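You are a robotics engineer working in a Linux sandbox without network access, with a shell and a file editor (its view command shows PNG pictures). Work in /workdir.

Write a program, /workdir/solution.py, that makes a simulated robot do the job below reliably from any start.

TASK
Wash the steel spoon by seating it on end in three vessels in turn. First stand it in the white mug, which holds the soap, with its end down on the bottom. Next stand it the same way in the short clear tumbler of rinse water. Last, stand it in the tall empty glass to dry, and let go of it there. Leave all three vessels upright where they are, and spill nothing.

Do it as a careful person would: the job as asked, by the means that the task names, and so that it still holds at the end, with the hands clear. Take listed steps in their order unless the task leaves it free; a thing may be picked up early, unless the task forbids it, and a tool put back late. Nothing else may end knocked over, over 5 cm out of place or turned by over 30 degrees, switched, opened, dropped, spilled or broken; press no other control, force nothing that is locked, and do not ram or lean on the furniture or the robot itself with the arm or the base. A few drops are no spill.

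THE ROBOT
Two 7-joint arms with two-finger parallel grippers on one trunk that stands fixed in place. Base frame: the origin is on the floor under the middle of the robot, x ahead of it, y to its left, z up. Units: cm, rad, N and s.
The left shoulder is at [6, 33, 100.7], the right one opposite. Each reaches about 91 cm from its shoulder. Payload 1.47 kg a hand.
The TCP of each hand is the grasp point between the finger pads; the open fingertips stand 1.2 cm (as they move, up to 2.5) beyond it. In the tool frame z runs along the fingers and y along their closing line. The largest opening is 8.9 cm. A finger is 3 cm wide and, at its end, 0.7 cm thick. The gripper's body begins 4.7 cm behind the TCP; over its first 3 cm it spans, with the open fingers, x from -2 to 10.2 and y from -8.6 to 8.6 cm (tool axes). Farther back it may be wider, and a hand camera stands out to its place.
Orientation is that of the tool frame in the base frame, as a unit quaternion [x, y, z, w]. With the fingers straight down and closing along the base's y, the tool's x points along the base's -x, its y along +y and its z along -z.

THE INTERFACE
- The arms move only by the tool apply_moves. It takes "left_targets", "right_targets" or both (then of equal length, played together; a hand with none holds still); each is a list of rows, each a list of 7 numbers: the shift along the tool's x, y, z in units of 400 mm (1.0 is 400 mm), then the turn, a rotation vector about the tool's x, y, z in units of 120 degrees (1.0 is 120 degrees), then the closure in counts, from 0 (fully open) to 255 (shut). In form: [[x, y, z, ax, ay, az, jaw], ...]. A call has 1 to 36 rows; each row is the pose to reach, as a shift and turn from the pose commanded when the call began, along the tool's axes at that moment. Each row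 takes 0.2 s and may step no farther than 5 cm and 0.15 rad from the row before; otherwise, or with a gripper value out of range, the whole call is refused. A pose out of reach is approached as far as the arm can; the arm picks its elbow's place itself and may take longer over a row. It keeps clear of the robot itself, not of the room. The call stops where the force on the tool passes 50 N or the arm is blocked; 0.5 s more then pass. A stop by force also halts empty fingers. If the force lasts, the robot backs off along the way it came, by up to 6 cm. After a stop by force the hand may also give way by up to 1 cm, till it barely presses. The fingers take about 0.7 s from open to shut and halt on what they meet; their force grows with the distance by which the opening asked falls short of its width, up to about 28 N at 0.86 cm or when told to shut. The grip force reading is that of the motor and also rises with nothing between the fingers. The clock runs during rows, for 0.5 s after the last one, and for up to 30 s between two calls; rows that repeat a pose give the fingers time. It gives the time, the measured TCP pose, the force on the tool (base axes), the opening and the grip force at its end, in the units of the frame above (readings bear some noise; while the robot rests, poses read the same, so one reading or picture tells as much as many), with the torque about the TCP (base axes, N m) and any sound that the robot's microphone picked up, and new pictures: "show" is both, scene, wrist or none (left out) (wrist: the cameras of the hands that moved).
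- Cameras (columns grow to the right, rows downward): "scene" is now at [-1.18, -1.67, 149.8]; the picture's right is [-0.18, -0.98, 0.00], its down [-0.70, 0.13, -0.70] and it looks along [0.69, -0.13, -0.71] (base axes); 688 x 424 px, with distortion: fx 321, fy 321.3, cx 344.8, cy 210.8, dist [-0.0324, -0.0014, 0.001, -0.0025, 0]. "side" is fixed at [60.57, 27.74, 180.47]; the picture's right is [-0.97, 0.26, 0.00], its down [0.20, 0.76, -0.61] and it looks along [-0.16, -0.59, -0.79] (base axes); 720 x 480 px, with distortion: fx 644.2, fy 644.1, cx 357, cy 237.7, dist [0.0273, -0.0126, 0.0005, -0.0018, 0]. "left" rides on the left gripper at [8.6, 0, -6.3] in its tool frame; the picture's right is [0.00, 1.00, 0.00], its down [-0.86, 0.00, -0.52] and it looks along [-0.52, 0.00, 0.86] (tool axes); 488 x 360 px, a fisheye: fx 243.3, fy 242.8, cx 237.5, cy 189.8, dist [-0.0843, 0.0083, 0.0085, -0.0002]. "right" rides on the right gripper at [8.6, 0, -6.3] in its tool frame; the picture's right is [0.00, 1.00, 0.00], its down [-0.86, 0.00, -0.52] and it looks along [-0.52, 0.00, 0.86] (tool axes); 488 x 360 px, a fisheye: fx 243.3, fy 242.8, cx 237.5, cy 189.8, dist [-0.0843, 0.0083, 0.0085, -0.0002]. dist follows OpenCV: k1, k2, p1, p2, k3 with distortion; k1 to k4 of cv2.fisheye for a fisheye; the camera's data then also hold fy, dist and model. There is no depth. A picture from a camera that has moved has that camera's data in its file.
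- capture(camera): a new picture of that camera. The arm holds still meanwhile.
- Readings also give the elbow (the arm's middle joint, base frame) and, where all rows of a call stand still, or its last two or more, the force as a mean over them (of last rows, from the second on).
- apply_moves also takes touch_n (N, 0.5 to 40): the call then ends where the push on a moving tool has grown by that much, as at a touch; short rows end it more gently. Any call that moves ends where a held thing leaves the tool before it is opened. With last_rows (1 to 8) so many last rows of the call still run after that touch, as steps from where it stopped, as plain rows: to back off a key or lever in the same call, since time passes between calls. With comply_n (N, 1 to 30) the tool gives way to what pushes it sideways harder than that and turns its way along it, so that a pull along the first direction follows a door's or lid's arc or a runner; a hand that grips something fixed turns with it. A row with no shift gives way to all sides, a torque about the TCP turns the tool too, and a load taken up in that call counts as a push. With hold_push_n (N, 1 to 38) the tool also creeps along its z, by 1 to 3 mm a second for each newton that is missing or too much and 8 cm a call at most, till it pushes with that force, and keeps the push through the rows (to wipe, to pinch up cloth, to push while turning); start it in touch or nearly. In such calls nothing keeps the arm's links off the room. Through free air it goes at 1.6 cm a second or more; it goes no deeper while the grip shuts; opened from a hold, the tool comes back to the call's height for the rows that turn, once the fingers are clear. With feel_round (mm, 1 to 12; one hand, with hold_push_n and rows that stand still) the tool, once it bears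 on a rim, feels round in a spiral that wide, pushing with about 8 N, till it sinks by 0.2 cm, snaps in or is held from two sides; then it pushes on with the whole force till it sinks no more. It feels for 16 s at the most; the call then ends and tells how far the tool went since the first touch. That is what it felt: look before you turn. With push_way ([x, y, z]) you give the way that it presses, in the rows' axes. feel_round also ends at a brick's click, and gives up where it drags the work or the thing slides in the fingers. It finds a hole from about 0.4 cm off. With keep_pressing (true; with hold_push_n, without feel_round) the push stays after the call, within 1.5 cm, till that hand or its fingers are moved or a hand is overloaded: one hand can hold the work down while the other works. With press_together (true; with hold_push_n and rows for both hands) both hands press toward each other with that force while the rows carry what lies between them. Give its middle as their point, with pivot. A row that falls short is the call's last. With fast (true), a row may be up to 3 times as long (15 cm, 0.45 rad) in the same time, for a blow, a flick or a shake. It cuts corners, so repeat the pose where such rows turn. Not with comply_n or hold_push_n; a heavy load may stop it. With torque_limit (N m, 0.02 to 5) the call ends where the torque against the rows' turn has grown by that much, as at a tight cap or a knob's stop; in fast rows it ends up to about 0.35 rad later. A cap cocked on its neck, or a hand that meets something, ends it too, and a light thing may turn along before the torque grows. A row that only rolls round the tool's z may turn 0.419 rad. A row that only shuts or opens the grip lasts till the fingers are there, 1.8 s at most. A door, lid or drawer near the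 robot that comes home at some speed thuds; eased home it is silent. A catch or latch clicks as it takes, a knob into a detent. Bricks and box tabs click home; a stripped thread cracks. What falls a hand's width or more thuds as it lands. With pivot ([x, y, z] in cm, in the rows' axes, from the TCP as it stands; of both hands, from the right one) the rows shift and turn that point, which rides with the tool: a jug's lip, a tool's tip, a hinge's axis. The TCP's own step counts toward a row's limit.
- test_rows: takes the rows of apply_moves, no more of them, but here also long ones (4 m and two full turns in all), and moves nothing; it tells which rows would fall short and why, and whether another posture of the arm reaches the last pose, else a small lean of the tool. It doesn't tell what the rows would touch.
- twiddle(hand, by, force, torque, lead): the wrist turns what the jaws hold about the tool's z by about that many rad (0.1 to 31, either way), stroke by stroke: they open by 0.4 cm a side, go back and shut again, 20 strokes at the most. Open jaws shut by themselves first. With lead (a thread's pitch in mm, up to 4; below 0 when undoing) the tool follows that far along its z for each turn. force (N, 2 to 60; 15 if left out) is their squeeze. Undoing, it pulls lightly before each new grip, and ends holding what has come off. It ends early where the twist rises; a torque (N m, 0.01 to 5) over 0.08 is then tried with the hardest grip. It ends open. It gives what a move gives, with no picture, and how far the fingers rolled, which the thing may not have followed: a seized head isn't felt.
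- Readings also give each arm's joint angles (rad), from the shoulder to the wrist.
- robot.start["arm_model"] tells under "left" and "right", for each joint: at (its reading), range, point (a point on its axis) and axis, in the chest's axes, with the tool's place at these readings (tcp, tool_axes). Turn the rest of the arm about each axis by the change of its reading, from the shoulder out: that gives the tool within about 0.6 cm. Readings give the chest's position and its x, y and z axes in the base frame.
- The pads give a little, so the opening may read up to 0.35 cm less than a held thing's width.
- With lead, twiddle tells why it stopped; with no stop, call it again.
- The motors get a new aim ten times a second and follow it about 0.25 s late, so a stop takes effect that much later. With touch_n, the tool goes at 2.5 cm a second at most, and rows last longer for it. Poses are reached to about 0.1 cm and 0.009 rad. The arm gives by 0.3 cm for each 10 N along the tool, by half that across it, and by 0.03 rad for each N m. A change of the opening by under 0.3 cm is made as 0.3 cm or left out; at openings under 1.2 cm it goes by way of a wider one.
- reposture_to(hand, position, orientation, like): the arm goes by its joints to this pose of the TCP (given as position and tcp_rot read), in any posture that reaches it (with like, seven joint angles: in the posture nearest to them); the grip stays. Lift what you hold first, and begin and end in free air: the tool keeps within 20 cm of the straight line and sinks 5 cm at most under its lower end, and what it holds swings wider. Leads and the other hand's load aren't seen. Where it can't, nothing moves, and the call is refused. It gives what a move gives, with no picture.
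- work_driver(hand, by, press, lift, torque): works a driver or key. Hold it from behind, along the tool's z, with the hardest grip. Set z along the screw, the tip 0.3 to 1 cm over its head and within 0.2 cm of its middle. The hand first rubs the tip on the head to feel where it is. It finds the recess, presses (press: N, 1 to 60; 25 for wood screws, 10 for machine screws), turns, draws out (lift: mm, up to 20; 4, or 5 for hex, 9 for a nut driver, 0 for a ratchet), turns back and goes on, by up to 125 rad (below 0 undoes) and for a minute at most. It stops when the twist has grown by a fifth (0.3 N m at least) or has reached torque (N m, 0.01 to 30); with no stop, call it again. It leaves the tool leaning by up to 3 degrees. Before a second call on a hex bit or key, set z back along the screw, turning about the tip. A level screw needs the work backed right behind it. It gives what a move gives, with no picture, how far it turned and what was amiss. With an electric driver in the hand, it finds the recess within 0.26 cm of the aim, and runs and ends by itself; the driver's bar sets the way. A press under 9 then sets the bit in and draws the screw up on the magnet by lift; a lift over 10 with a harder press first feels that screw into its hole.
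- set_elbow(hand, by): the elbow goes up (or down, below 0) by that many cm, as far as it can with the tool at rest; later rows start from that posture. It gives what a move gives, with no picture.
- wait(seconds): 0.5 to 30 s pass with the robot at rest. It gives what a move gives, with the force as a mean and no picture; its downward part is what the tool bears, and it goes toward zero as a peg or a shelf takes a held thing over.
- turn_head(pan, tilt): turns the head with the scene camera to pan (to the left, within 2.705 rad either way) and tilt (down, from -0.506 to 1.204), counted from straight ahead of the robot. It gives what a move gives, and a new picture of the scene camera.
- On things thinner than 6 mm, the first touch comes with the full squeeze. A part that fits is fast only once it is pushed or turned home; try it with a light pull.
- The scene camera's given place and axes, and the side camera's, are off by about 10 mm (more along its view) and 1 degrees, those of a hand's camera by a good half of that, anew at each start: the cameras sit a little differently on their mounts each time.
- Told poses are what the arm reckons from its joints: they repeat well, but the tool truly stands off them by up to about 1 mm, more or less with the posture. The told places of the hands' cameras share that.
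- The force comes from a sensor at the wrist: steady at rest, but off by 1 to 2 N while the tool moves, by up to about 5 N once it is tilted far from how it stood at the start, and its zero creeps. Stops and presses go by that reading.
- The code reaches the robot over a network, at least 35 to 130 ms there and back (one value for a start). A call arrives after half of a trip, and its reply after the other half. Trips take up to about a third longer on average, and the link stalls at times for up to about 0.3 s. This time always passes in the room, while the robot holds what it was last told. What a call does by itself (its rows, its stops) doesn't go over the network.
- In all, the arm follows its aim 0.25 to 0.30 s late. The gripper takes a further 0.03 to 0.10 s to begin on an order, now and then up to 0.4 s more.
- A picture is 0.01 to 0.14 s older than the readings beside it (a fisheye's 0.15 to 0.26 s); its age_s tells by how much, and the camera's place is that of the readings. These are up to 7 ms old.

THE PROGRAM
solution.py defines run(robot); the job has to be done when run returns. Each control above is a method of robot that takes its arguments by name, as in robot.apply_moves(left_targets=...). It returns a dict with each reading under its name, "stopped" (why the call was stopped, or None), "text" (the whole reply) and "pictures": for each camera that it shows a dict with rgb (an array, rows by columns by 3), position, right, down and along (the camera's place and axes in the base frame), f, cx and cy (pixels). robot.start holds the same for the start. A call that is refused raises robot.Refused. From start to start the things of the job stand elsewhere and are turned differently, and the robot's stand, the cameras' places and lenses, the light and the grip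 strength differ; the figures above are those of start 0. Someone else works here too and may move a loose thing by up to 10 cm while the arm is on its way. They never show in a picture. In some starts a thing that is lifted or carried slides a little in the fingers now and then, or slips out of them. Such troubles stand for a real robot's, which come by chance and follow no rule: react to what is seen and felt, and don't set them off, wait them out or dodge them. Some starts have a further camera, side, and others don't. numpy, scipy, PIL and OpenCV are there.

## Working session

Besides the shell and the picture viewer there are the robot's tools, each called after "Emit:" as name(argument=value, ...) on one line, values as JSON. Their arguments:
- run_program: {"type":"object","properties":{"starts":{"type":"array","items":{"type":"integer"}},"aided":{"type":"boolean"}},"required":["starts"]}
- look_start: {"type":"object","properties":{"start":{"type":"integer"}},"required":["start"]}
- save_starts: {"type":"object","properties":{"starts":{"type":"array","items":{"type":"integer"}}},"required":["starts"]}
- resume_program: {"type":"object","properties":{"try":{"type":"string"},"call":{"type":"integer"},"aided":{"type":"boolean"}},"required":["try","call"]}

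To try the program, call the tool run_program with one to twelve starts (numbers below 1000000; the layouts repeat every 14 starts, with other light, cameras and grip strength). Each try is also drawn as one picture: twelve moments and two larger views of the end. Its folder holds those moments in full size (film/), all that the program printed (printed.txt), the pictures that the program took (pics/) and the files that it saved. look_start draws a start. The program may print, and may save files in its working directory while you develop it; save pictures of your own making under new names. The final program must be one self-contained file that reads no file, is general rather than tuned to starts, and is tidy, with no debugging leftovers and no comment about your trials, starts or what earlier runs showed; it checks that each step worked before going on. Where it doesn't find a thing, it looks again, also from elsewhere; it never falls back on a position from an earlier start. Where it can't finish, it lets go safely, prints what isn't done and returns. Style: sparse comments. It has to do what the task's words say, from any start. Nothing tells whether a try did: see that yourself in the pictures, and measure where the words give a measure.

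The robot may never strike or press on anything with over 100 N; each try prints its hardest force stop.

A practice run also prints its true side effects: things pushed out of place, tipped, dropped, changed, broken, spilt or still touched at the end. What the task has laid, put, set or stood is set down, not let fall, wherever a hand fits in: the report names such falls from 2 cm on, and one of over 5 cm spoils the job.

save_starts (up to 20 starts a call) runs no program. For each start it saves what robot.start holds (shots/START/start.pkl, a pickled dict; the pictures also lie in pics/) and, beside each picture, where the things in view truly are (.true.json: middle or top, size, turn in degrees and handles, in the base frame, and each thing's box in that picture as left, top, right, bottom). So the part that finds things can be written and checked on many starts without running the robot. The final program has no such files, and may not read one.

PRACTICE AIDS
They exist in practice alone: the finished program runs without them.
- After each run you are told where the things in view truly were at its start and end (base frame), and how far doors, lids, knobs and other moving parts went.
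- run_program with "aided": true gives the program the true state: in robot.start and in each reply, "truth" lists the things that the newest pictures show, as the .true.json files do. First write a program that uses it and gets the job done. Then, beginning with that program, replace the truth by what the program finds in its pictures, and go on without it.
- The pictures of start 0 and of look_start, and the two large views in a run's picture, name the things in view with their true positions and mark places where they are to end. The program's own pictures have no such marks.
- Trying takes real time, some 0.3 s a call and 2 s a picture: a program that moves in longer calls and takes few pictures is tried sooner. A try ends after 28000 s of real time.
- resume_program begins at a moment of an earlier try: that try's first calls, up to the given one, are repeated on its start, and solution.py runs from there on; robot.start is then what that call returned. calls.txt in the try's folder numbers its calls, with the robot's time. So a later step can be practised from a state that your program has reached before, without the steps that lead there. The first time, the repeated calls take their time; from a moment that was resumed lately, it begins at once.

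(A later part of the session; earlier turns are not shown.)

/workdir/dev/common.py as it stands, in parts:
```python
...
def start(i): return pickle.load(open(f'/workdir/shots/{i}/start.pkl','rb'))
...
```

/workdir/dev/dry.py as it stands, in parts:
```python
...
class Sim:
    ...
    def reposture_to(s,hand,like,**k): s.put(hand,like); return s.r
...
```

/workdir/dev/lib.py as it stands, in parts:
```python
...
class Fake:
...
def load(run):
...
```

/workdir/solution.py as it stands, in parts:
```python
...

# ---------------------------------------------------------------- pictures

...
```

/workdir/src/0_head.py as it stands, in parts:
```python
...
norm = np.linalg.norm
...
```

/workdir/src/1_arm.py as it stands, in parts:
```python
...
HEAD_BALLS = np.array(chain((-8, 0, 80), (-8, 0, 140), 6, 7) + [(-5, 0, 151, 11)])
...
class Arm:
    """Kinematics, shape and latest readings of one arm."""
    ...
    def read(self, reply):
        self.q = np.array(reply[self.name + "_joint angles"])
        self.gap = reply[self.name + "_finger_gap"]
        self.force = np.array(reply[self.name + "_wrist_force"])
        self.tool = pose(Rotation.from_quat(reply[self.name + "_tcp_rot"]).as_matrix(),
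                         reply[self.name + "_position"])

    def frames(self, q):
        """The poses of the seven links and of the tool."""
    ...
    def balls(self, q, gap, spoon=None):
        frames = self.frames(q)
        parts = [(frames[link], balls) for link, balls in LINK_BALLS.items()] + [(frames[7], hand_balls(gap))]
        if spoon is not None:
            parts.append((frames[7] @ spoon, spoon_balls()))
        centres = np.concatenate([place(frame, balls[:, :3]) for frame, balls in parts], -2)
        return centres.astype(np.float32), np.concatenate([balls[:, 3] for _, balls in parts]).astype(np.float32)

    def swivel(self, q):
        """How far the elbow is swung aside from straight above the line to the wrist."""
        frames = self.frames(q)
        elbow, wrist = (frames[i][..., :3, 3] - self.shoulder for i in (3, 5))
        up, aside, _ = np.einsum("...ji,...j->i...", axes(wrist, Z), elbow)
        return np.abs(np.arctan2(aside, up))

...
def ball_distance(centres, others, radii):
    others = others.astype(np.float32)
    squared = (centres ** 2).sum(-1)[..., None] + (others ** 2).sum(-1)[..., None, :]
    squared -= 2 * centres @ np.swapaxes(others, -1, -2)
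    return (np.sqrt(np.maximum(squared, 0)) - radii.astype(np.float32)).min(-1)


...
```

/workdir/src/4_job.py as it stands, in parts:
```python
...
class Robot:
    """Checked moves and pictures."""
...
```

Emit:
run_program(starts=[20,21,22,23,24,25,26,27])

```text
start 20: the program ran to its end; ended at 301 s after 221 calls; force stops 0; side effects: none; picture: runs/008_start20/film.png
truly, at the start (base frame, cm): spoon middle [62.0, -9.0, 92.4], turned 180.0 degrees; mug middle [51.4, -35.3, 96.2], turned 7.0 degrees; tumbler middle [53.2, -20.0, 96.1], turned 96.0 degrees; tall glass middle [67.7, -29.8, 99.0], turned 114.0 degrees; black pot middle [55.6, 14.5, 96.8], turned -163.0 degrees
truly, at the end (base frame, cm): spoon middle [66.0, -30.9, 101.9], turned 25.0 degrees; mug middle [51.4, -35.3, 96.2], turned 7.0 degrees; tumbler middle [53.2, -20.0, 96.1], turned 96.0 degrees; tall glass middle [67.7, -29.8, 99.0], turned 114.0 degrees; black pot middle [55.6, 14.5, 96.8], turned -163.0 degrees; colander middle [80.3, 11.5, 98.5], turned -148.0 degrees; dishwasher power button middle [45.4, 1.0, 78.9], slid to -0.0 (shut 0.0, open 0.2); lid middle [81.2, -33.0, 111.7], turned -158.0 degrees; dishwasher program dial middle [44.5, -5.0, 79.5], turned to 0.0 degrees (shut 0.0, open 240.0); dressing bottle middle [81.2, -33.0, 101.9], turned -158.0 degrees; lid middle [88.0, -17.0, 100.9], turned 180.0 degrees
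truly, parts that move: dishwasher program dial turns from 0 (shut) to 240 (open) degrees: 0 at the start, 0 to 0 on the way, 0 at the end; dishwasher power button slides from 0 (shut) to 2 (open) mm: -0 at the start, -0 to -0 on the way, -0 at the end; upper light switch turns from 0 (shut) to 36 (open) degrees: 36 at the start, 36 to 36 on the way, 36 at the end
Setback: the fingers did not get the spoon.
real 831 cpu 55

start 21: the program ran to its end; ended at 227 s after 166 calls; force stops 0; side effects: none; picture: runs/008_start21/film.png
truly, at the start (base frame, cm): spoon middle [62.0, -4.0, 92.4], turned 180.0 degrees; mug middle [53.7, -32.9, 96.2], turned 132.0 degrees; tumbler middle [56.8, -18.8, 96.1], turned -145.0 degrees; tall glass middle [77.2, -15.6, 99.0], turned 6.0 degrees; black pot middle [55.6, 19.5, 96.8], turned -163.0 degrees
truly, at the end (base frame, cm): spoon middle [77.5, -17.5, 101.9], turned 100.0 degrees; mug middle [53.7, -32.9, 96.2], turned 132.0 degrees; tumbler middle [56.8, -18.8, 96.1], turned -145.0 degrees; tall glass middle [77.2, -15.6, 99.0], turned 6.0 degrees; black pot middle [55.6, 19.5, 96.8], turned -163.0 degrees; dishwasher start button middle [45.4, -28.0, 78.9], slid to -0.0 (shut 0.0, open 0.2); dishwasher program dial middle [44.5, 0.0, 79.5], turned to 0.0 degrees (shut 0.0, open 240.0); colander middle [80.3, 16.5, 98.5], turned -148.0 degrees
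truly, parts that move: dishwasher program dial turns from 0 (shut) to 240 (open) degrees: 0 at the start, 0 to 0 on the way, 0 at the end; dishwasher power button slides from 0 (shut) to 2 (open) mm: -0 at the start, -0 to -0 on the way, -0 at the end; dishwasher start button slides from 0 (shut) to 2 (open) mm: -0 at the start, -0 to -0 on the way, -0 at the end; lower light switch turns from 0 (shut) to 36 (open) degrees: 36 at the start, 36 to 36 on the way, 36 at the end; upper light switch turns from 0 (shut) to 36 (open) degrees: 36 at the start, 36 to 36 on the way, 36 at the end

real 642 cpu 41

start 22: the program ran to its end; ended at 249 s after 169 calls; force stops 0; side effects: none; picture: runs/008_start22/film.png
truly, at the start (base frame, cm): spoon middle [67.0, -9.0, 92.4], turned -180.0 degrees; mug middle [60.1, -37.8, 96.2], turned 34.0 degrees; tumbler middle [54.2, -20.6, 96.1], turned -173.0 degrees; tall glass middle [71.8, -23.3, 99.0], turned 10.0 degrees; black pot middle [60.6, 14.5, 96.8], turned -163.0 degrees
truly, at the end (base frame, cm): spoon middle [72.8, -21.7, 101.9], turned -120.0 degrees; mug middle [60.1, -37.8, 96.2], turned 34.0 degrees; tumbler middle [54.2, -20.6, 96.1], turned -173.0 degrees; tall glass middle [71.8, -23.3, 99.0], turned 10.0 degrees; black pot middle [60.6, 14.5, 96.8], turned -163.0 degrees; colander middle [85.3, 11.5, 98.5], turned -148.0 degrees; lid middle [86.2, -33.0, 111.7], turned -158.0 degrees; dishwasher power button middle [50.4, 1.0, 78.9], slid to -0.0 (shut 0.0, open 0.2); dishwasher program dial middle [49.5, -5.0, 79.5], turned to 0.0 degrees (shut 0.0, open 240.0); dressing bottle middle [86.2, -33.0, 101.9], turned -158.0 degrees; lid middle [93.0, -17.0, 100.9],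 turned 180.0 degrees
truly, parts that move: dishwasher program dial turns from 0 (shut) to 240 (open) degrees: 0 at the start, 0 to 0 on the way, 0 at the end; dishwasher power button slides from 0 (shut) to 2 (open) mm: -0 at the start, -0 to -0 on the way, -0 at the end; dishwasher start button slides from 0 (shut) to 2 (open) mm: -0 at the start, -0 to -0 on the way, -0 at the end; upper light switch turns from 0 (shut) to 36 (open) degrees: 36 at the start, 36 to 36 on the way, 36 at the end
REFUSED 54 reposture_to it found no way there; nothing moved
real 639 cpu 40

start 23: the program ran to its end; ended at 1050 s after 729 calls; force stops 0; side effects: none; picture: runs/008_start23/film.png
truly, at the start (base frame, cm): spoon middle [71.7, -9.7, 92.4], turned 0.0 degrees; mug middle [49.5, -34.9, 96.2], turned 72.0 degrees; tumbler middle [56.2, -20.8, 96.1], turned -136.0 degrees; tall glass middle [63.5, -34.1, 99.0], turned 121.0 degrees; pink dishcloth middle [46.7, 64.7, 92.8], its own corners [[50.3, 69.5, 92.2], [49.7, 69.7, 92.6], [48.3, 71.3, 92.6], [50.3, 69.6, 93.7]], 28% lying open
truly, at the end (base frame, cm): spoon middle [62.5, -35.9, 101.9], turned 65.0 degrees; mug middle [49.5, -34.9, 96.2], turned 72.0 degrees; tumbler middle [56.2, -20.8, 96.1], turned -136.0 degrees; tall glass middle [63.5, -34.1, 99.0], turned 121.0 degrees; black pot middle [55.6, 14.5, 96.8], turned -163.0 degrees; colander middle [80.3, 11.5, 98.5], turned -148.0 degrees; dishwasher power button middle [45.4, 1.0, 78.9], slid to -0.0 (shut 0.0, open 0.2); lid middle [81.2, -33.0, 111.7], turned -158.0 degrees; dishwasher program dial middle [44.5, -5.0, 79.5], turned to 0.0 degrees (shut 0.0, open 240.0); dressing bottle middle [81.2, -33.0, 101.9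], turned -158.0 degrees; dishwasher start button middle [45.4, -33.0, 78.9], slid to -0.0 (shut 0.0, open 0.2)
truly, parts that move: dishwasher program dial turns from 0 (shut) to 240 (open) degrees: 0 at the start, 0 to 0 on the way, 0 at the end; dishwasher power button slides from 0 (shut) to 2 (open) mm: -0 at the start, -0 to -0 on the way, -0 at the end; dishwasher start button slides from 0 (shut) to 2 (open) mm: -0 at the start, -0 to -0 on the way, -0 at the end; lower light switch turns from 0 (shut) to 36 (open) degrees: 36 at the start, 36 to 36 on the way, 36 at the end; near dish cupboard door turns from 0 (shut) to 105 (open) degrees: 0 at the start, 0 to 0 on the way, 0 at the end; far dish cupboard door turns from 0 (shut) to 88 (open) degrees: 0 at the start, 0 to 0 on the way, 0 at the end; upper light switch turns from 0 (shut) to 36 (open) degrees: 36 at the start, 36 to 36 on the way, 36 at the end
Setback: the fingers did not get the spoon.
Setback: the fingers did not get the spoon.
  ! 144 apply_moves 200.9 ['stopped in row 7 (left hand): the held thing left the tool; the commanded pose is now the measured one']
Setback: the spoon slipped out.
Setback: the fingers did not get the spoon.
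Setback: the fingers did not get the spoon.
Setback: the fingers did not get the spoon.
Setback: the fingers did not get the spoon.
Setback: the fingers did not get the spoon.
Setback: the fingers did not get the spoon.
Setback: the fingers did not get the spoon.
Setback: the fingers did not get the spoon.
REFUSED 641 reposture_to it found no way there; nothing moved
real 2695 cpu 217

start 24: the program ran to its end; ended at 243 s after 168 calls; force stops 0; side effects: none; picture: runs/008_start24/film.png
truly, at the start (base frame, cm): spoon middle [66.0, -5.1, 92.4], turned 2.0 degrees; mug middle [53.7, -24.6, 96.2], turned -106.0 degrees; tumbler middle [50.5, -6.5, 96.1], turned 88.0 degrees; tall glass middle [73.8, -16.7, 99.0], turned 146.0 degrees; black pot middle [60.6, 19.5, 96.8], turned -163.0 degrees
truly, at the end (base frame, cm): spoon middle [73.5, -18.7, 101.9], turned 90.0 degrees; mug middle [53.7, -24.6, 96.2], turned -106.0 degrees; tumbler middle [50.5, -6.5, 96.1], turned 88.0 degrees; tall glass middle [73.8, -16.7, 99.0], turned 146.0 degrees; black pot middle [60.6, 19.5, 96.8], turned -163.0 degrees; lid middle [86.2, -28.0, 111.7], turned -158.0 degrees; colander middle [85.3, 16.5, 98.5], turned -148.0 degrees; dressing bottle middle [86.2, -28.0, 101.9], turned -158.0 degrees
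truly, parts that move: dishwasher program dial turns from 0 (shut) to 240 (open) degrees: 0 at the start, 0 to 0 on the way, 0 at the end; dishwasher power button slides from 0 (shut) to 2 (open) mm: -0 at the start, -0 to -0 on the way, -0 at the end

real 663 cpu 44

start 25: the program ran to its end; ended at 246 s after 172 calls; force stops 0; side effects: none; picture: runs/008_start25/film.png
truly, at the start (base frame, cm): spoon middle [56.5, -8.3, 92.4], turned -179.0 degrees; mug middle [63.6, -31.5, 96.2], turned -63.0 degrees; tumbler middle [56.3, -17.7, 96.1], turned -114.0 degrees; tall glass middle [74.4, -17.7, 99.0], turned -88.0 degrees; black pot middle [55.6, 19.5, 96.8], turned -163.0 degrees
truly, at the end (base frame, cm): spoon middle [74.9, -15.8, 101.9], turned -109.0 degrees; mug middle [63.6, -31.5, 96.2], turned -63.0 degrees; tumbler middle [56.3, -17.7, 96.1], turned -114.0 degrees; tall glass middle [74.4, -17.7, 99.0], turned -88.0 degrees; black pot middle [55.6, 19.5, 96.8], turned -163.0 degrees; lid middle [81.2, -28.0, 111.7], turned -158.0 degrees; colander middle [80.3, 16.5, 98.5], turned -148.0 degrees; dishwasher start button middle [45.4, -28.0, 78.9], slid to -0.0 (shut 0.0, open 0.2); dressing bottle middle [81.2, -28.0, 101.9], turned -158.0 degrees
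truly, parts that move: dishwasher program dial turns from 0 (shut) to 240 (open) degrees: 0 at the start, 0 to 0 on the way, 0 at the end; dishwasher power button slides from 0 (shut) to 2 (open) mm: -0 at the start, -0 to -0 on the way, -0 at the end; dishwasher start button slides from 0 (shut) to 2 (open) mm: -0 at the start, -0 to -0 on the way, -0 at the end; far dish cupboard door turns from 0 (shut) to 88 (open) degrees: 0 at the start, 0 to 0 on the way, 0 at the end; near dish cupboard door turns from 0 (shut) to 105 (open) degrees: 0 at the start, 0 to 0 on the way, 0 at the end; upper light switch turns from 0 (shut) to 36 (open) degrees: 36 at the start, 36 to 36 on the way, 36 at the end
  posture off 20 [-0.35 -0.    0.37 -0.   -0.03 -0.    0.01] [ 1.37  0.04 -0.6   0.9   0.3   1.72 -2.54]
real 648 cpu 41

start 26: the program ran to its end; ended at 256 s after 177 calls; force stops 0; side effects: none; picture: runs/008_start26/film.png
truly, at the start (base frame, cm): spoon middle [62.0, -4.0, 92.4], turned -180.0 degrees; mug middle [59.6, -30.7, 96.2], turned -176.0 degrees; tumbler middle [54.1, -17.0, 96.1], turned -166.0 degrees; tall glass middle [68.3, -14.4, 99.0], turned -48.0 degrees; black pot middle [55.6, 19.5, 96.8], turned -163.0 degrees
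truly, at the end (base frame, cm): spoon middle [67.7, -16.3, 101.9], turned 76.0 degrees; mug middle [59.6, -30.7, 96.2], turned -176.0 degrees; tumbler middle [54.1, -17.0, 96.1], turned -166.0 degrees; tall glass middle [68.3, -14.4, 99.0], turned -48.0 degrees; black pot middle [55.6, 19.5, 96.8], turned -163.0 degrees; dishwasher power button middle [45.4, 6.0, 78.9], slid to -0.0 (shut 0.0, open 0.2); dishwasher program dial middle [44.5, 0.0, 79.5], turned to 0.0 degrees (shut 0.0, open 240.0); lid middle [81.2, -28.0, 111.7], turned -158.0 degrees; dishwasher start button middle [45.4, -28.0, 78.9], slid to -0.0 (shut 0.0, open 0.2); colander middle [80.3, 16.5, 98.5], turned -148.0 degrees; dressing bottle middle [81.2, -28.0, 101.9], turned -158.0 degrees
truly, parts that move: dishwasher program dial turns from 0 (shut) to 240 (open) degrees: 0 at the start, 0 to 0 on the way, 0 at the end; dishwasher power button slides from 0 (shut) to 2 (open) mm: -0 at the start, -0 to -0 on the way, -0 at the end; dishwasher start button slides from 0 (shut) to 2 (open) mm: -0 at the start, -0 to -0 on the way, -0 at the end
.2 ['stops so far: 1']
  ! 148 apply_moves 213.1 ['stops so far: 1']
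  ! 149 apply_moves 220.7 ['stops so far: 1']
  ! 150 apply_moves 224.2 ['stops so far: 1']
  ! 151 wait 226.8 ['stops so far: 1']
  ! 155 apply_moves 229.5 ['stops so far: 1']
  ! 156 apply_moves 232.7 ['stops so far: 1']
  ! 157 apply_moves 234.3 ['stops so far: 1']
  ! 158 reposture_to 236.2 ['stops so far: 1']
  ! 159 wait 237.2 ['stops so far: 1']
  ! 161 reposture_to 239.7 ['stops so far: 1']
  ! 162 wait 240.8 ['stops so far: 1']
  ! 164 reposture_to 243.3 ['stops so far: 1']
  ! 165 wait 244.4 ['stops so far: 1']
  ! 167 reposture_to 246.5 ['stops so far: 1']
  ! 168 reposture_to 248.0 ['stops so far: 1']
  ! 169 wait 249.1 ['stops so far: 1']
  ! 171 reposture_to 251.4 ['stops so far: 1']
  ! 172 wait 252.5 ['stops so far: 1']
  ! 174 reposture_to 254.2 ['stops so far: 1']
  ! 175 wait 255.3 ['stops so far: 1']
real 652 cpu 48

start 27: the program ran to its end; ended at 242 s after 164 calls; force stops 0; side effects: none; picture: runs/008_start27/film.png
truly, at the start (base frame, cm): spoon middle [57.0, -9.0, 92.4], turned -180.0 degrees; mug middle [53.5, -33.4, 96.2], turned -98.0 degrees; tumbler middle [40.3, -36.5, 96.1], turned -84.0 degrees; tall glass middle [58.4, -19.7, 99.0], turned 169.0 degrees; black pot middle [50.6, 14.5, 96.8], turned -163.0 degrees
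truly, at the end (base frame, cm): spoon middle [59.3, -17.8, 101.9], turned -118.0 degrees; mug middle [53.5, -33.4, 96.2], turned -98.0 degrees; tumbler middle [40.3, -36.5, 96.1], turned -84.0 degrees; tall glass middle [58.4, -19.7, 99.0], turned 169.0 degrees; black pot middle [50.6, 14.5, 96.8], turned -163.0 degrees; lid middle [76.2, -33.0, 111.7], turned -158.0 degrees; colander middle [75.3, 11.5, 98.5], turned -148.0 degrees; dressing bottle middle [76.2, -33.0, 101.9], turned -158.0 degrees; dishwasher power button middle [40.4, 1.0, 78.9], slid to -0.0 (shut 0.0, open 0.2); dishwasher program dial middle [39.5, -5.0, 79.5], turned to 0.0 degrees (shut 0.0, open 240.0); lid middle [83.0, -17.0, 100.9], turned 180.0 degrees; parsley jar middle [83.0, -17.0, 96.4], turned 180.0 degrees
truly, parts that move: dishwasher program dial turns from 0 (shut) to 240 (open) degrees: 0 at the start, 0 to 0 on the way, 0 at the end; dishwasher power button slides from 0 (shut) to 2 (open) mm: -0 at the start, -0 to -0 on the way, -0 at the end; upper light switch turns from 0 (shut) to 36 (open) degrees: 36 at the start, 36 to 36 on the way, 36 at the end

real 628 cpu 45
```

```bash
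cd /workdir/runs; grep -v -E 'rings|light|stops so far|room' 008_start23/out.txt | cut -c1-130 | head -60; echo; grep -v -E 'rings|light|stops so far|room' 008_start20/out.txt | cut -c1-130| head -20;  grep -E '!' 008_start26/out.txt | head -2; for i in 20 21 22 23 24 25 26 27; do echo $i; grep -E 'held|taken|gap|standing' 008_start$i/out.txt | tail -7 | cut -d' ' -f2- | tr '\n' ';'; grep -E 'rim|bottom' 008_start$i/out.txt | cut -d' ' -f3 | tr '\n' ' '; echo; done
```

```text
[36] calibration 1497 0.02 [0.85 2.62 1.86]
[36] cap 0.82
[36] lying [0.54 0.47 0.31 0.39 0.54 0.47 0.33 0.38] [0.35 0.21 0.17]
[36] spoon [71.73 -9.84 92.74] [1.   0.01 0.01] 1.0
[36] pick 3.88
[36] picker left [ 0.54  0.03 -0.84  8.41 -0.06  2.95]
[43] still there 0.42 0.08
[46] touched 0.33
[49] still there 0.22 2.83
[49] gap 2.8
Setback: the fingers did not get the spoon.
[82] lying [0.56 0.48 0.33 0.34 0.34 0.32 0.55 0.48] [0.37 0.22 0.17]
[82] spoon [ 77.46 -12.03  92.76] [1.   0.01 0.  ] 1.0
[82] pick 6.5
[82] picker left [ 0.67  0.02 -0.75  5.95 -0.05  2.89]
[88] still there 0.38 0.23
[91] touched 0.07
[94] still there 0.24 0.37
[94] gap 2.8
Setback: the fingers did not get the spoon.
[127] lying [0.53 0.46 0.35 0.35 0.37 0.35 0.3  0.33] [0.36 0.21 0.18]
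[127] spoon [ 77.62 -12.01  92.77] [1.   0.01 0.  ] 1.0
[127] pick 6.76
[127] picker left [ 0.67  0.03 -0.75  5.95 -0.08  2.88]
[135] still there 0.36 0.22
[138] touched 0.08
[141] still there 0.26 0.48
[143] gap 1.0
  ! 144 apply_moves 200.9 ['stopped in row 7 (left hand): the held thing left the tool; the commanded pose is now the measured one
Setback: the spoon slipped out.
[178] lying [0.52 0.47 0.33 0.34 0.37 0.35 0.36 0.35] [0.36 0.22 0.18]
[178] spoon [ 77.15 -12.08  92.77] [1.   0.02 0.  ] 1.0
[178] pick 6.61
[178] picker left [ 0.67 -0.   -0.74  5.94  0.01  2.87]
[186] still there 0.39 0.51
[189] touched 0.07
[192] still there 0.22 0.33
[192] gap 2.8
Setback: the fingers did not get the spoon.
[225] lying [0.53 0.46 0.36 0.33 0.39 0.34 0.31 0.33] [0.37 0.22 0.19]
[225] spoon [ 77.21 -12.09  92.77] [1.   0.02 0.  ] 1.0
[225] pick 6.46
[225] picker left [ 0.67  0.   -0.74  5.94 -0.    2.87]
[232] still there 0.4 0.68
[235] touched 0.08
[238] still there 0.28 3.08
[238] gap 2.8
Setback: the fingers did not get the spoon.
[274] lying [0.57 0.5  0.36 0.37 0.57 0.5  0.36 0.35] [0.36 0.22 0.18]
[274] spoon [ 77.1  -12.09  92.76] [1.   0.02 0.  ] 1.0
[274] pick 6.55
[274] picker left [ 0.67  0.   -0.75  5.95 -0.01  2.89]
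[282] still there 0.36 0.36
[285] touched 0.06
[288] still there 0.23 0.79
[288] gap 2.8
Setback: the fingers did not get the spoon.
[327] lying [0.57 0.48 0.38 0.38 0.36 0.34 0.29 0.33] [0.37 0.22 0.18]
[327] spoon [ 77.18 -12.09  92.75] [1.   0.02 0.  ] 1.0
[327] pick 6.37

[36] calibration 1304 0.02 [0.65 1.19 2.33]
[36] cap 0.88
[36] lying [0.54 0.47 0.35 0.53 0.26 0.27 0.27 0.34] [0.38 0.19 0.16]
[36] spoon [61.95 -9.11 92.74] [-1.    0.    0.01] 1.0
[36] pick 4.38
[36] picker left [-0.41  0.02 -0.91  8.16 -0.04  2.93]
[42] still there 0.39 0.08
[45] touched -0.04
[48] still there 0.19 4.28
[48] gap 2.79
Setback: the fingers did not get the spoon.
[88] lying [0.53 0.47 0.29 0.29 0.3  0.28 0.23 0.22] [0.38 0.18 0.16]
[88] spoon [ 64.77 -13.56  92.72] [-1.   -0.04  0.01] 1.0
[88] pick 5.11
[88] picker left [-0.55  0.01 -0.83  8.63 -0.03  2.97]
[100] still there 0.41 0.09
[103] touched -0.04
[106] still there 0.46 0.17
[108] gap 0.87
[109] meeting 5.37 [19.27 26.   27.5  13.87 42.11 19.19]
  ! 60 reposture_to 93.8 ['the right forearm leant on something, up to 27 N', 'stops so far: 1', 'stopped (right hand): the arm was blocked (forearm on something outside); the commanded pose is now the measured one']
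  ! 61 apply_moves 98.4 ['stops so far: 1']
20
gap 0.87;held 0.41 0.23 [ 8.21 -0.35  2.29] 0.87;taken 0.43 0.87 [2.1 0.4 5.6] [ 0.04  0.18 -0.  ];held 0.56 1.05 [ 1.7  -0.78  0.11] 0.37;held 0.59 0.5 [ 2.05 -0.63  0.19] 0.37;held 0.6 0.2 [ 1.93 -0.6  -0.  ] 0.37;standing 0.4;0.75 -0.04 0.74 0.57 0.31 0.55 0.64 0.23 0.56 0.54 
21
gap 0.92;held 0.43 0.42 [ 7.78 -0.41  2.04] 0.92;taken 0.36 0.92 [0.1 3.  0.9] [ 0.01  0.17 -0.12];held 0.45 0.84 [ 2.37 -0.54  0.09] 0.32;held 0.54 2.23 [ 2.54 -0.99 -0.01] 0.32;held 0.54 0.71 [ 2.32 -1.1  -0.  ] 0.32;standing 0.32;0.78 -0.08 0.67 0.6 0.17 0.48 0.55 -0.02 0.5 0.5 
22
gap 0.9;held 0.54 0.35 [ 7.99 -0.24  2.06] 0.9;taken 0.38 0.9 [-1.5  2.3  0.2] [ 0.03 -0.07  0.01];held 0.54 1.09 [ 2.4  -0.08  0.3 ] 0.38;held 0.5 0.64 [2.15 0.07 0.3 ] 0.38;held 0.67 0.1 [2.16 0.01 0.24] 0.38;standing 0.4;0.78 0.14 0.75 0.57 -0.1 0.5 0.63 -0.09 0.49 0.62 
23
taken 1.36 0.84 [1.2 0.3 0. ] [ 0.02 -0.02 -0.01];held 0.46 1.11 [16.55 -0.49  0.65] 1.32;taken 0.44 1.32 [ 2.2 -2.3  1.2] [ 0.05  0.17 -0.03];held 0.56 1.31 [ 1.43 -0.95  0.12] 0.36;held 0.59 0.6 [ 1.26 -0.98  0.11] 0.28;held 0.54 0.91 [ 0.89 -1.49 -0.15] 0.24;standing 0.37;0.75 0.43 0.73 0.53 0.34 0.56 0.72 0.04 0.68 0.64 
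24
gap 0.85;held 0.49 0.34 [8.97 0.06 1.81] 0.85;taken 0.4 0.85 [-1.9 -0.7 -2.1] [0.03 0.13 0.02];held 0.57 0.46 [ 2.33 -0.07  0.12] 0.4;held 0.59 0.2 [2.35 0.04 0.02] 0.4;held 0.61 0.26 [2.24 0.1  0.07] 0.4;standing 0.34;0.76 0.11 0.68 0.63 0.18 0.57 0.6 0.04 0.52 0.58 
25
gap 0.68;held 0.54 0.14 [10.68  0.03  2.31] 0.68;taken 0.41 0.68 [-0.6  3.  -0.1] [ 0.   -0.1  -0.05];held 0.56 0.62 [2.15 0.12 0.2 ] 0.41;held 0.51 0.53 [1.81 0.1  0.25] 0.41;held 0.57 0.24 [2.03 0.09 0.19] 0.41;standing 0.32;0.67 0.14 0.73 0.57 -0.2 0.57 0.6 0.04 0.5 0.51 
26
gap 0.93;held 0.47 0.28 [ 7.99 -0.14  1.96] 0.93;taken 0.35 0.93 [-0.6  1.7  2.1] [0.04 0.15 0.  ];held 0.54 0.62 [2.35 0.09 0.16] 0.35;held 0.65 0.3 [2.17 0.   0.03] 0.35;held 0.57 0.26 [ 2.38 -0.1   0.05] 0.35;standing 0.31;0.66 0.14 0.7 0.5 -0.09 0.51 0.58 0.11 0.5 0.55 
27
gap 0.82;held 0.46 0.82 [ 9.85 -0.19  1.87] 0.82;taken 0.41 0.82 [-0.6  1.   1.3] [-0.01 -0.04 -0.08];held 0.53 0.63 [2.1  0.13 0.31] 0.41;held 0.53 0.36 [1.98 0.29 0.27] 0.41;held 0.59 0.7 [ 1.64 -0.11  0.32] 0.37;standing 0.37;0.71 0.26 0.67 0.52 0.2 0.49 0.65 0.14 0.56 0.63 
```

```bash
cd /workdir/dev; cat replay.py; sed -n 55,66p ../runs/008_start26/calls.txt | cut -c1-200; grep -n -B3 -A8 'leant' ../runs/008_start26/out.txt | cut -c1-160; cat > e25.py <<'EOF'
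from lib import *
log,notes=pickle.load(open('/workdir/runs/008_start26/log.pkl','rb'))
J=Robot(Fake(log[0][2]))
for n in range(52,66):
    name,k,r=log[n]
    if name=='reposture_to':
        a=J.arms[k['hand']]; q=np.array(r[k['hand']+'_joint angles']); F=a.frames(q)
        print(n,k['hand'],np.array(k['like']),q,np.array(r[k['hand']+'_position']),'elbow',F[3][:3,3],'wrist',F[5][:3,3],'%.2f'%a.swivel(q))
EOF
python3 e25.py
```

```text
import sys,pickle,re,numpy as np
np.set_printoptions(suppress=True,linewidth=200,precision=2)
d='/workdir/runs/'+sys.argv[1]
src=open(d+'/solution.py').read(); exec(src[:src.index('import pickle as _pk')])
def dbg(*a): pass
def note(*a,**k): pass
log,_=pickle.load(open(d+'/log.pkl','rb'))
ref=[int(x) for x in re.findall(r'REFUSED (\d+)',open(d+'/out.txt').read())]
class Done(BaseException): pass
class R:
    class Refused(Exception): pass
    def __init__(s): s.start=log[0][2]; s.n=1; s.truth={t['name']:t for t in s.start.get('truth',[])}; s.last=s.start
    def __getattr__(s,n):
        def f(**k):
            if ref and ref[0]==s.n:
                ref.pop(0); h=k['hand']; print(s.n,h,'from',np.array(s.last[h+'_joint angles']),'to',np.array(k['like']),np.array(s.last[h+'_position']),np.array(k['position']))
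                if not ref: raise Done
                raise s.Refused()
            r=log[s.n][2]; assert log[s.n][0]==n,(s.n,n); s.n+=1; s.truth.update({t['name']:t for t in r.get('truth',[])})
            if 'left_position' in r: s.last=r
            return r
        return f
try: run(R())
except Done: pass
55 85.0 s reposture_to
56 86.4 s reposture_to
57 87.6 s reposture_to
58 89.0 s reposture_to
59 91.2 s reposture_to
60 93.8 s reposture_to
61 98.4 s apply_moves
62 100.5 s reposture_to
63 101.9 s reposture_to
64 103.2 s reposture_to
65 104.5 s reposture_to
66 105.8 s reposture_to
15-[51] gap 0.93
16-[52] meeting 4.97 [10.86 35.01 14.57 27.46 33.06 23.44]
17-  posture off 60 [-0.24 -1.08  0.89 -0.26  0.14 -0.88 -0.8 ] [ 2.49  0.71 -2.12  2.3   1.   -0.1   0.95]
18:  ! 60 reposture_to 93.8 ['the right forearm leant on something, up to 27 N', 'stops so far: 1', 'stopped (right hand): the arm was blocked (forearm on somet
19-Setback: the right arm was stopped: stopped (right hand): the arm was blocked (forearm on something outside); the commanded pose is now the measured one.
20-[60] meeting 5.34 [27.31 30.51 28.43 22.79 39.34 12.32]
21-  ! 61 apply_moves 98.4 ['stops so far: 1']
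22-  ! 62 reposture_to 100.5 ['stops so far: 1']
23-  ! 63 reposture_to 101.9 ['stops so far: 1']
24-  ! 64 reposture_to 103.2 ['stops so far: 1']
25-  ! 65 reposture_to 104.5 ['stops so far: 1']
26-  ! 66 reposture_to 105.8 ['stops so far: 1']
54 left [ 0.61  0.52 -0.1   1.1   0.19  1.25  0.91] [ 0.63  0.52 -0.13  1.11  0.21  1.25  0.9 ] [ 62.23  -4.62 107.92] elbow [ 21.76  22.33 123.58] wrist [ 51.62   4.81 129.44] 0.07
55 left [ 0.53  0.41 -0.06  1.15  0.41  1.22  1.22] [ 0.57  0.41 -0.12  1.14  0.43  1.23  1.21] [ 61.27  -4.96 115.  ] elbow [ 20.27  24.64 125.45] wrist [ 50.64   9.17 133.88] 0.06
56 left [ 0.65  0.34 -0.22  1.26  0.64  1.3   1.6 ] [ 0.64  0.34 -0.2   1.26  0.64  1.3   1.6 ] [ 56.43  -6.51 115.01] elbow [ 18.36  25.14 126.61] wrist [ 49.21   9.87 133.53] 0.08
57 left [ 0.78  0.28 -0.39  1.36  0.88  1.39  1.98] [ 0.78  0.28 -0.39  1.36  0.88  1.4   1.97] [ 52.05  -7.61 116.57] elbow [ 16.48  25.47 127.52] wrist [ 48.08  11.43 133.56] 0.13
58 left [ 0.49  0.43 -0.32  1.43  1.24  1.45  2.49] [ 0.46  0.43 -0.29  1.43  1.23  1.45  2.49] [ 60.12  -1.61 110.81] elbow [ 21.66  26.87 125.26] wrist [ 56.11  20.29 123.72] 0.13
59 right [ 2.48  0.66 -2.24  2.08  0.82  0.6   1.65] [ 2.5   0.65 -2.24  2.08  0.78  0.58  1.68] [ 54.2   -8.23 122.55] elbow [ -3.65 -20.71 126.02] wrist [ 30.29 -13.08 130.88] 0.71
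60 right [ 2.49  0.71 -2.12  2.3   1.   -0.1   0.95] [ 2.26 -0.36 -1.24  2.04  1.14 -0.98  0.14] [ 57.45  -8.77 123.86] elbow [ 15.42 -36.66 128.69] wrist [ 31.78  -5.85 124.64] 0.41
62 left [ 0.41  0.45 -0.28  1.31  1.18  1.44  2.  ] [ 0.41  0.45 -0.28  1.3   1.18  1.44  2.  ] [ 62.82   0.42 113.65] elbow [ 22.42  27.43 124.9 ] wrist [ 57.01  21.79 126.85] 0.14
63 left [ 0.36  0.47 -0.27  1.19  1.12  1.44  1.51] [ 0.36  0.46 -0.27  1.19  1.12  1.43  1.51] [ 65.24   2.81 116.67] elbow [ 22.94  28.11 124.68] wrist [ 57.33  23.46 130.  ] 0.14
64 left [ 0.31  0.48 -0.26  1.07  1.06  1.43  1.02] [ 0.31  0.48 -0.26  1.07  1.06  1.42  1.02] [ 67.4    5.31 119.65] elbow [ 23.65  28.79 124.3 ] wrist [ 57.46  25.06 132.98] 0.14
65 left [ 0.23  0.62 -0.08  0.99  1.11  1.41  0.59] [ 0.27  0.62 -0.15  0.99  1.15  1.42  0.58] [ 68.64   1.15 116.45] elbow [ 26.69  28.21 121.56] wrist [ 60.77  22.81 128.02] 0.10
```

View /workdir/runs/008_start26/film.png

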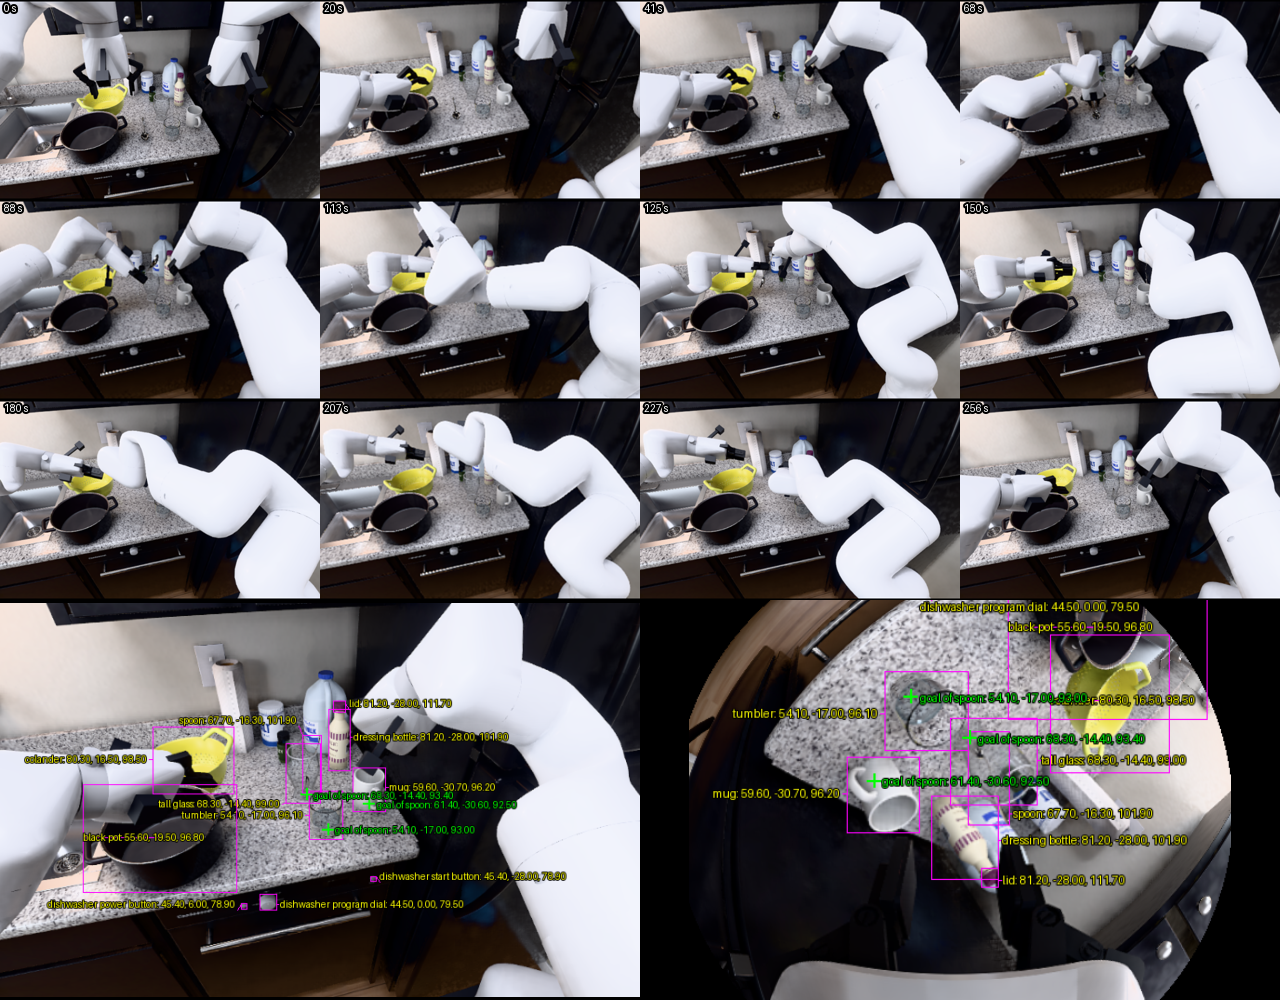

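```bash
cd /workdir/dev; cat > e26.py <<'EOF'
from lib import *
D=pickle.load(open('post.pkl','rb')) if os.path.exists('post.pkl') else {}
for f in sorted(glob.glob('/workdir/runs/*/log.pkl')):
    run=f.split('/')[-2]
    if run in D or run<'005': continue
    L=pickle.load(open(f,'rb')); log=L[0] if isinstance(L,tuple) else L; last=log[0][2]; D[run]=[]
    for n,(name,k,r) in enumerate(log):
        if name=='reposture_to':
            h=k['hand']; o='left' if h=='right' else 'right'
            D[run].append((n,h,np.array(last[h+'_joint angles']),np.array(k['like']),np.array(r[h+'_joint angles']),np.array(r[o+'_joint angles']),r['time']-last['time']))
        if 'left_position' in r: last=r
pickle.dump(D,open('post.pkl','wb'))
A={h:Arm(h,start(0)) for h in ('left','right')}; rows=[]
for run in D:
    for n,h,q0,like,q,qo,dt in D[run]:
        a=A[h]; F=a.frames(like); c,r=a.balls(like,4); o=A['left' if h=='right' else 'right']
        rows.append((np.abs(q-like).max(),norm(a.frames(q)[3][:3,3]-F[3][:3,3]),run,n,h[0],like,F[3][:3,3].round(0),(ball_distance(c,HEAD_BALLS[:,:3],HEAD_BALLS[:,3])-r).min(),(ball_distance(c,*o.balls(qo,4))-r).min(),a.swivel(like)))
print(len(rows)); P=lambda R:[print('%.2f %.1f'%x[:2],*x[2:7],'head %.1f other %.1f sw %.2f'%x[7:]) for x in R]
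P(sorted(rows,key=lambda x:-x[1])[:22]); print(); P(sorted([x for x in rows if x[1]<2],key=lambda x:x[7])[:14])
pickle.dump(rows,open('rows.pkl','wb'))
EOF
python3 e26.py; python3 replay.py 008_start22
```

```text
1597
2.13 47.1 007_start11 77 r [ 1.14  1.73 -2.46  2.18  2.43  2.06 -2.79] [ 21.  -8. 100.] head 12.1 other 9.9 sw 2.19
1.22 33.3 007_start11 76 r [ 1.26  1.57 -2.45  2.1   2.18  2.   -1.89] [ 18.  -6. 105.] head 11.0 other 10.2 sw 2.05
2.31 32.4 007_start0 32 r [ 2.69  1.16 -2.58  2.37  0.61  1.08  1.44] [-15. -20. 117.] head 6.5 other 27.0 sw 1.24
0.98 27.2 007_start11 75 r [ 1.38  1.4  -2.44  2.03  1.93  1.93 -0.99] [ 15.  -6. 110.] head 8.0 other 11.7 sw 1.88
1.08 27.1 008_start26 60 r [ 2.49  0.71 -2.12  2.3   1.   -0.1   0.95] [ -5. -19. 125.] head 8.3 other 13.2 sw 0.74
0.73 20.5 007_start11 74 r [ 1.5   1.24 -2.42  1.96  1.67  1.87 -0.1 ] [ 11.  -7. 114.] head 5.6 other 13.5 sw 1.70
0.50 15.1 006_start1 31 r [ 1.39  1.48 -2.65  1.94  1.15  2.08  1.45] [ 14.  -5. 108.] head 5.5 other 7.2 sw 2.25
0.52 14.0 007_start11 73 r [ 1.62  1.08 -2.41  1.88  1.42  1.8   0.8 ] [  8.  -9. 118.] head 5.3 other 15.9 sw 1.50
0.42 12.4 007_start13 33 r [-0.44 -1.35  0.42  2.49  0.61  1.19  1.24] [-18. -19. 112.] head 7.4 other 17.9 sw 1.49
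0.85 11.5 007_start4 110 l [-0.5   1.42  1.92  1.09 -0.32  1.66 -0.45] [ 34.  43. 107.] head 29.1 other 17.8 sw 1.80
0.38 10.2 006_start10 72 l [-1.46 -1.08  0.9   1.67  1.38  1.71  1.29] [  7.   8. 117.] head 6.6 other 6.4 sw 1.56
0.37 7.9 007_start4 90 r [ 1.48  0.91 -1.94  1.42 -0.15  1.59 -1.42] [ 13. -12. 120.] head 12.8 other 8.6 sw 1.31
0.35 7.3 007_start4 156 l [-1.19  1.31  2.07  2.08 -0.62  0.89 -1.56] [ 21.  57. 111.] head 24.9 other 15.3 sw 1.54
0.28 7.1 007_start11 72 r [ 1.74  0.91 -2.39  1.81  1.17  1.74  1.7 ] [  6. -12. 122.] head 7.5 other 18.9 sw 1.28
0.34 6.4 007_start2 154 l [-1.15  1.16  1.86  1.8  -0.32  0.93 -1.77] [ 21.  55. 114.] head 25.2 other 18.6 sw 1.38
0.25 5.3 007_start4 91 r [ 1.27  0.86 -1.58  1.41 -0.37  1.71 -1.7 ] [ 18. -13. 120.] head 13.6 other 7.8 sw 1.05
0.25 4.3 007_start11 151 l [ 2.61 -1.25 -1.51  1.41 -0.01  1.24 -0.55] [ 33.  43. 110.] head 20.7 other 13.1 sw 1.40
0.25 4.3 007_start11 150 l [ 2.57 -1.28 -1.47  1.49 -0.09  1.08 -1.01] [ 32.  44. 110.] head 21.0 other 13.3 sw 1.44
0.18 4.2 007_start4 89 r [ 1.7   0.76 -2.04  1.57  0.05  1.47 -1.04] [  8. -14. 123.] head 10.7 other 15.1 sw 1.10
0.24 4.0 007_start11 232 l [ 1.65 -1.21 -1.14  2.28 -0.32  0.64 -1.28] [ 13.  59. 113.] head 27.1 other 23.9 sw 1.34
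0.26 3.7 005_start3 30 r [ 1.7   1.05 -1.82  1.16  0.63  1.44  2.01] [  8.  -8. 116.] head 7.1 other 15.3 sw 1.45
0.25 3.7 006_start3 30 r [ 1.7   1.05 -1.82  1.16  0.63  1.44  2.01] [  8.  -8. 116.] head 7.1 other 15.2 sw 1.45

0.04 1.2 007_start4 33 r [ 2.47  1.11 -2.54  2.24  0.62  1.32  0.53] [-11. -16. 118.] head 3.2 other 12.6 sw 1.28
0.02 0.3 007_start11 52 l [ 1.86  0.53 -1.22  1.84 -0.06  0.57  0.89] [  6.  16. 125.] head 4.6 other 8.7 sw 0.53
0.05 1.6 007_start5 33 r [ 2.56  1.04 -2.51  2.29  0.62  1.05  0.82] [-12. -18. 119.] head 4.9 other 25.5 sw 1.11
0.05 1.3 007_start13 68 r [ 0.15 -0.64  1.07  2.45  2.16 -0.88 -1.69] [-10. -31. 126.] head 4.9 other 10.6 sw 0.64
0.05 1.5 007_start11 34 r [ 2.43  0.96 -2.49  2.18  0.62  1.21  0.98] [ -8. -17. 121.] head 5.1 other 29.2 sw 1.07
0.02 0.7 007_start4 32 r [ 2.27  0.86 -2.34  2.01  0.63  1.4  -0.17] [ -4. -15. 123.] head 5.1 other 10.5 sw 1.04
0.06 1.4 007_start4 68 r [ 2.31  0.91 -2.54  2.03  0.61  1.52  0.86] [ -5. -16. 122.] head 5.2 other 12.3 sw 1.08
0.01 0.2 005_start13 20 r [-1.09 -0.78  0.83  1.37  0.35  2.15  2.31] [  1. -15. 124.] head 5.3 other 13.0 sw 1.39
0.02 0.1 007_start17 21 r [ 1.25 -0.23 -0.    1.38 -0.12  1.68 -1.35] [  6. -35. 130.] head 5.4 other 16.2 sw 0.00
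0.04 0.9 006_start3 21 r [ 1.91  0.81 -1.7   1.68  0.93  0.78 -0.34] [  4. -12. 122.] head 5.8 other 18.7 sw 0.99
0.05 1.4 006_start10 88 l [-1.3  -0.9   0.98  1.71  1.19  1.52  1.36] [  4.  11. 121.] head 5.9 other 19.8 sw 1.25
0.03 0.3 006_start9 235 l [ 1.78  0.64 -1.52  1.38  0.77  0.89  2.25] [  7.  15. 124.] head 5.9 other 5.6 sw 0.83
0.04 0.6 006_start9 204 r [-0.72 -0.97  0.5   2.27 -2.53 -0.74 -2.44] [ -9. -17. 121.] head 6.0 other 17.2 sw 0.95
0.06 1.8 007_start11 35 r [ 2.67  1.16 -2.57  2.36  0.61  1.08  1.47] [-15. -19. 117.] head 6.0 other 28.0 sw 1.25
54 left from [ 0.65  0.83  0.03  0.8  -0.3   1.2   0.73] to [0.54 0.77 0.12 0.71 0.06 1.2  1.26] [ 68.19  -9.02 102.37] [ 66.62 -11.56 110.84]
```

```bash
cd /workdir/dev; cp ../solution.py sol_008.py; python3 - <<'EOF'
import pickle
log,_=pickle.load(open('/workdir/runs/008_start26/log.pkl','rb'))
src=open('/workdir/src/0_head.py').read()+open('/workdir/src/1_arm.py').read()
st={k:v for k,v in log[0][2].items() if k not in('pictures','text')}
src+=f'''
from numpy import array
ST={st!r}
K59={log[59][1]!r}
K60={log[60][1]!r}
def run(robot):
    np.set_printoptions(suppress=True,precision=2,linewidth=200)
    a=Arm('right',ST); q59=np.array(K59['like']); q60=np.array(K60['like'])
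    def go(tag,q):
        T=a.frames(q)[7]
        try: r=robot.reposture_to(hand='right',position=T[:3,3].tolist(),like=q.tolist(),orientation=Rotation.from_matrix(T[:3,:3]).as_quat().tolist())
        except robot.Refused as e: print(tag,'refused'); return
        d=np.array(r['right_joint angles'])-q
        if tag or abs(d).max()>.2: print(tag,d,(r['stopped'] or '')[:30])
    E=np.eye(7)
    for tag,q in [('half',(q59+q60)/2),('same',q60),('same',q60),('q7+',q60+.1*E[6]),('q6+',q60+.1*E[5]),('q6-',q60-.1*E[5]),('q5',q60-.1*E[4]),('q4',q60-.1*E[3]),('q1',q60-.1*E[0]),('tiny',q60+.003),('tiny',q60-.003),('small',q60+.02)]:
        go(tag,q); go('',q59)
    go('half',(q59+q60)/2); go('then same',q60)
'''
open('/workdir/solution.py','w').write(src)
print(log[60][2]['text'][:400]); print(log[59][2]['text'][:300])
EOF
```

```text
time: 93.8
left_position: [60.14, -1.61, 110.82]
left_tcp_rot: [0.244, 0.82, -0.514, 0.068]
left_wrist_force: [-0.6, -0.5, -1.1]
left_ft_torque: [-0.04, -0.03, 0.07]
left_finger_gap: 0.93
left_grasp_force: 27.7
left_joint angles: [0.464, 0.428, -0.297, 1.424, 1.232, 1.449, 2.487]
left_elbow: [21.7, 26.9, 125.31]
right_position: [57.45, -8.77, 123.86]
right_tcp_rot: [0.612, -0.433, 0.466, -0.47]
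ri
time: 91.2
left_position: [60.14, -1.61, 110.81]
left_tcp_rot: [0.244, 0.82, -0.514, 0.068]
left_wrist_force: [-0.3, -0.3, -1.2]
left_ft_torque: [-0.07, 0.01, 0.04]
left_finger_gap: 0.93
left_grasp_force: 28.4
left_joint angles: [0.464, 0.428, -0.297, 1.424, 1.232, 1.449, 2.487]
left_elbow: [21.7, 2
```

Emit:
resume_program(try="008_start26", call=59)

```text
start 26: the program ran to its end; ended at 150 s after 26 calls; force stops 0; side effects: spoon is still touched; picture: runs/009_start26/film.png
truly, at the start (base frame, cm): spoon middle [62.0, -4.0, 92.4], turned -180.0 degrees; mug middle [59.6, -30.7, 96.2], turned -176.0 degrees; tumbler middle [54.1, -17.0, 96.1], turned -166.0 degrees; tall glass middle [68.3, -14.4, 99.0], turned -48.0 degrees; black pot middle [55.6, 19.5, 96.8], turned -163.0 degrees
truly, at the end (base frame, cm): spoon middle [61.3, -4.0, 110.3], turned -9.0 degrees; mug middle [59.6, -30.7, 96.2], turned -176.0 degrees; tumbler middle [54.1, -17.0, 96.1], turned -166.0 degrees; tall glass middle [68.3, -14.4, 99.0], turned -48.0 degrees; black pot middle [55.6, 19.5, 96.8], turned -163.0 degrees; colander middle [80.3, 16.5, 98.5], turned -148.0 degrees; lid middle [88.0, -12.0, 100.9], turned 180.0 degrees; lid middle [81.2, -28.0, 111.7], turned -158.0 degrees; parsley jar middle [88.0, -12.0, 96.4], turned 180.0 degrees; dishwasher program dial middle [44.5, 0.0, 79.5], turned to 0.0 degrees (shut 0.0, open 240.0); dressing bottle middle [81.2, -28.0, 101.9], turned -158.0 degrees; dishwasher power button middle [45.4, 6.0, 78.9], slid to -0.0 (shut 0.0, open 0.2); tumbler middle [88.0, -27.0, 143.2], turned 180.0 degrees; paper towel roll middle [100.8, 1.5, 105.5], turned -110.0 degrees; lid middle [100.8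, -10.0, 104.9], turned -150.0 degrees; lid middle [95.2, -27.5, 115.9], turned 172.0 degrees
truly, parts that move: dishwasher program dial turns from 0 (shut) to 240 (open) degrees: 0 at the start, 0 to 0 on the way, 0 at the end; dishwasher power button slides from 0 (shut) to 2 (open) mm: -0 at the start, -0 to -0 on the way, -0 at the end; dishwasher start button slides from 0 (shut) to 2 (open) mm: -0 at the start, -0 to -0 on the way, -0 at the end
half [ 0.03 -0.02 -0.01  0.01 -0.04 -0.02  0.02] 
same [-0.31 -1.03  0.94 -0.25  0.17 -0.85 -0.8 ] stopped (right hand): the arm 
same [-0.23 -1.07  0.89 -0.27  0.16 -0.9  -0.84] stopped (right hand): the arm 
q7+ [-0.35 -1.04  0.99 -0.25  0.2  -0.88 -0.84] stopped (right hand): the arm 
q6+ [-0.01  0.01  0.01 -0.    0.03  0.   -0.02] 
q6- [-0.32 -1.08  0.97 -0.25  0.12 -0.86 -0.83] stopped (right hand): the arm 
q5 [-0.24 -1.07  0.91 -0.28  0.26 -0.91 -0.94] stopped (right hand): the arm 
q4 [-0.01  0.    0.01 -0.01  0.03  0.01 -0.02] 
q1 [-0.23 -1.05  0.87 -0.26  0.15 -0.84 -0.79] stopped (right hand): the arm 
tiny [ 0.   -0.01  0.   -0.01  0.02 -0.   -0.02] 
tiny [-0.25 -1.07  0.9  -0.26  0.16 -0.88 -0.82] stopped (right hand): the arm 
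small [-0.01  0.01  0.01 -0.01  0.04  0.   -0.03] 
half [-0.01  0.01  0.01 -0.    0.03  0.01 -0.02] 
then same [-0.01  0.01  0.   -0.   -0.    0.01  0.  ]
```

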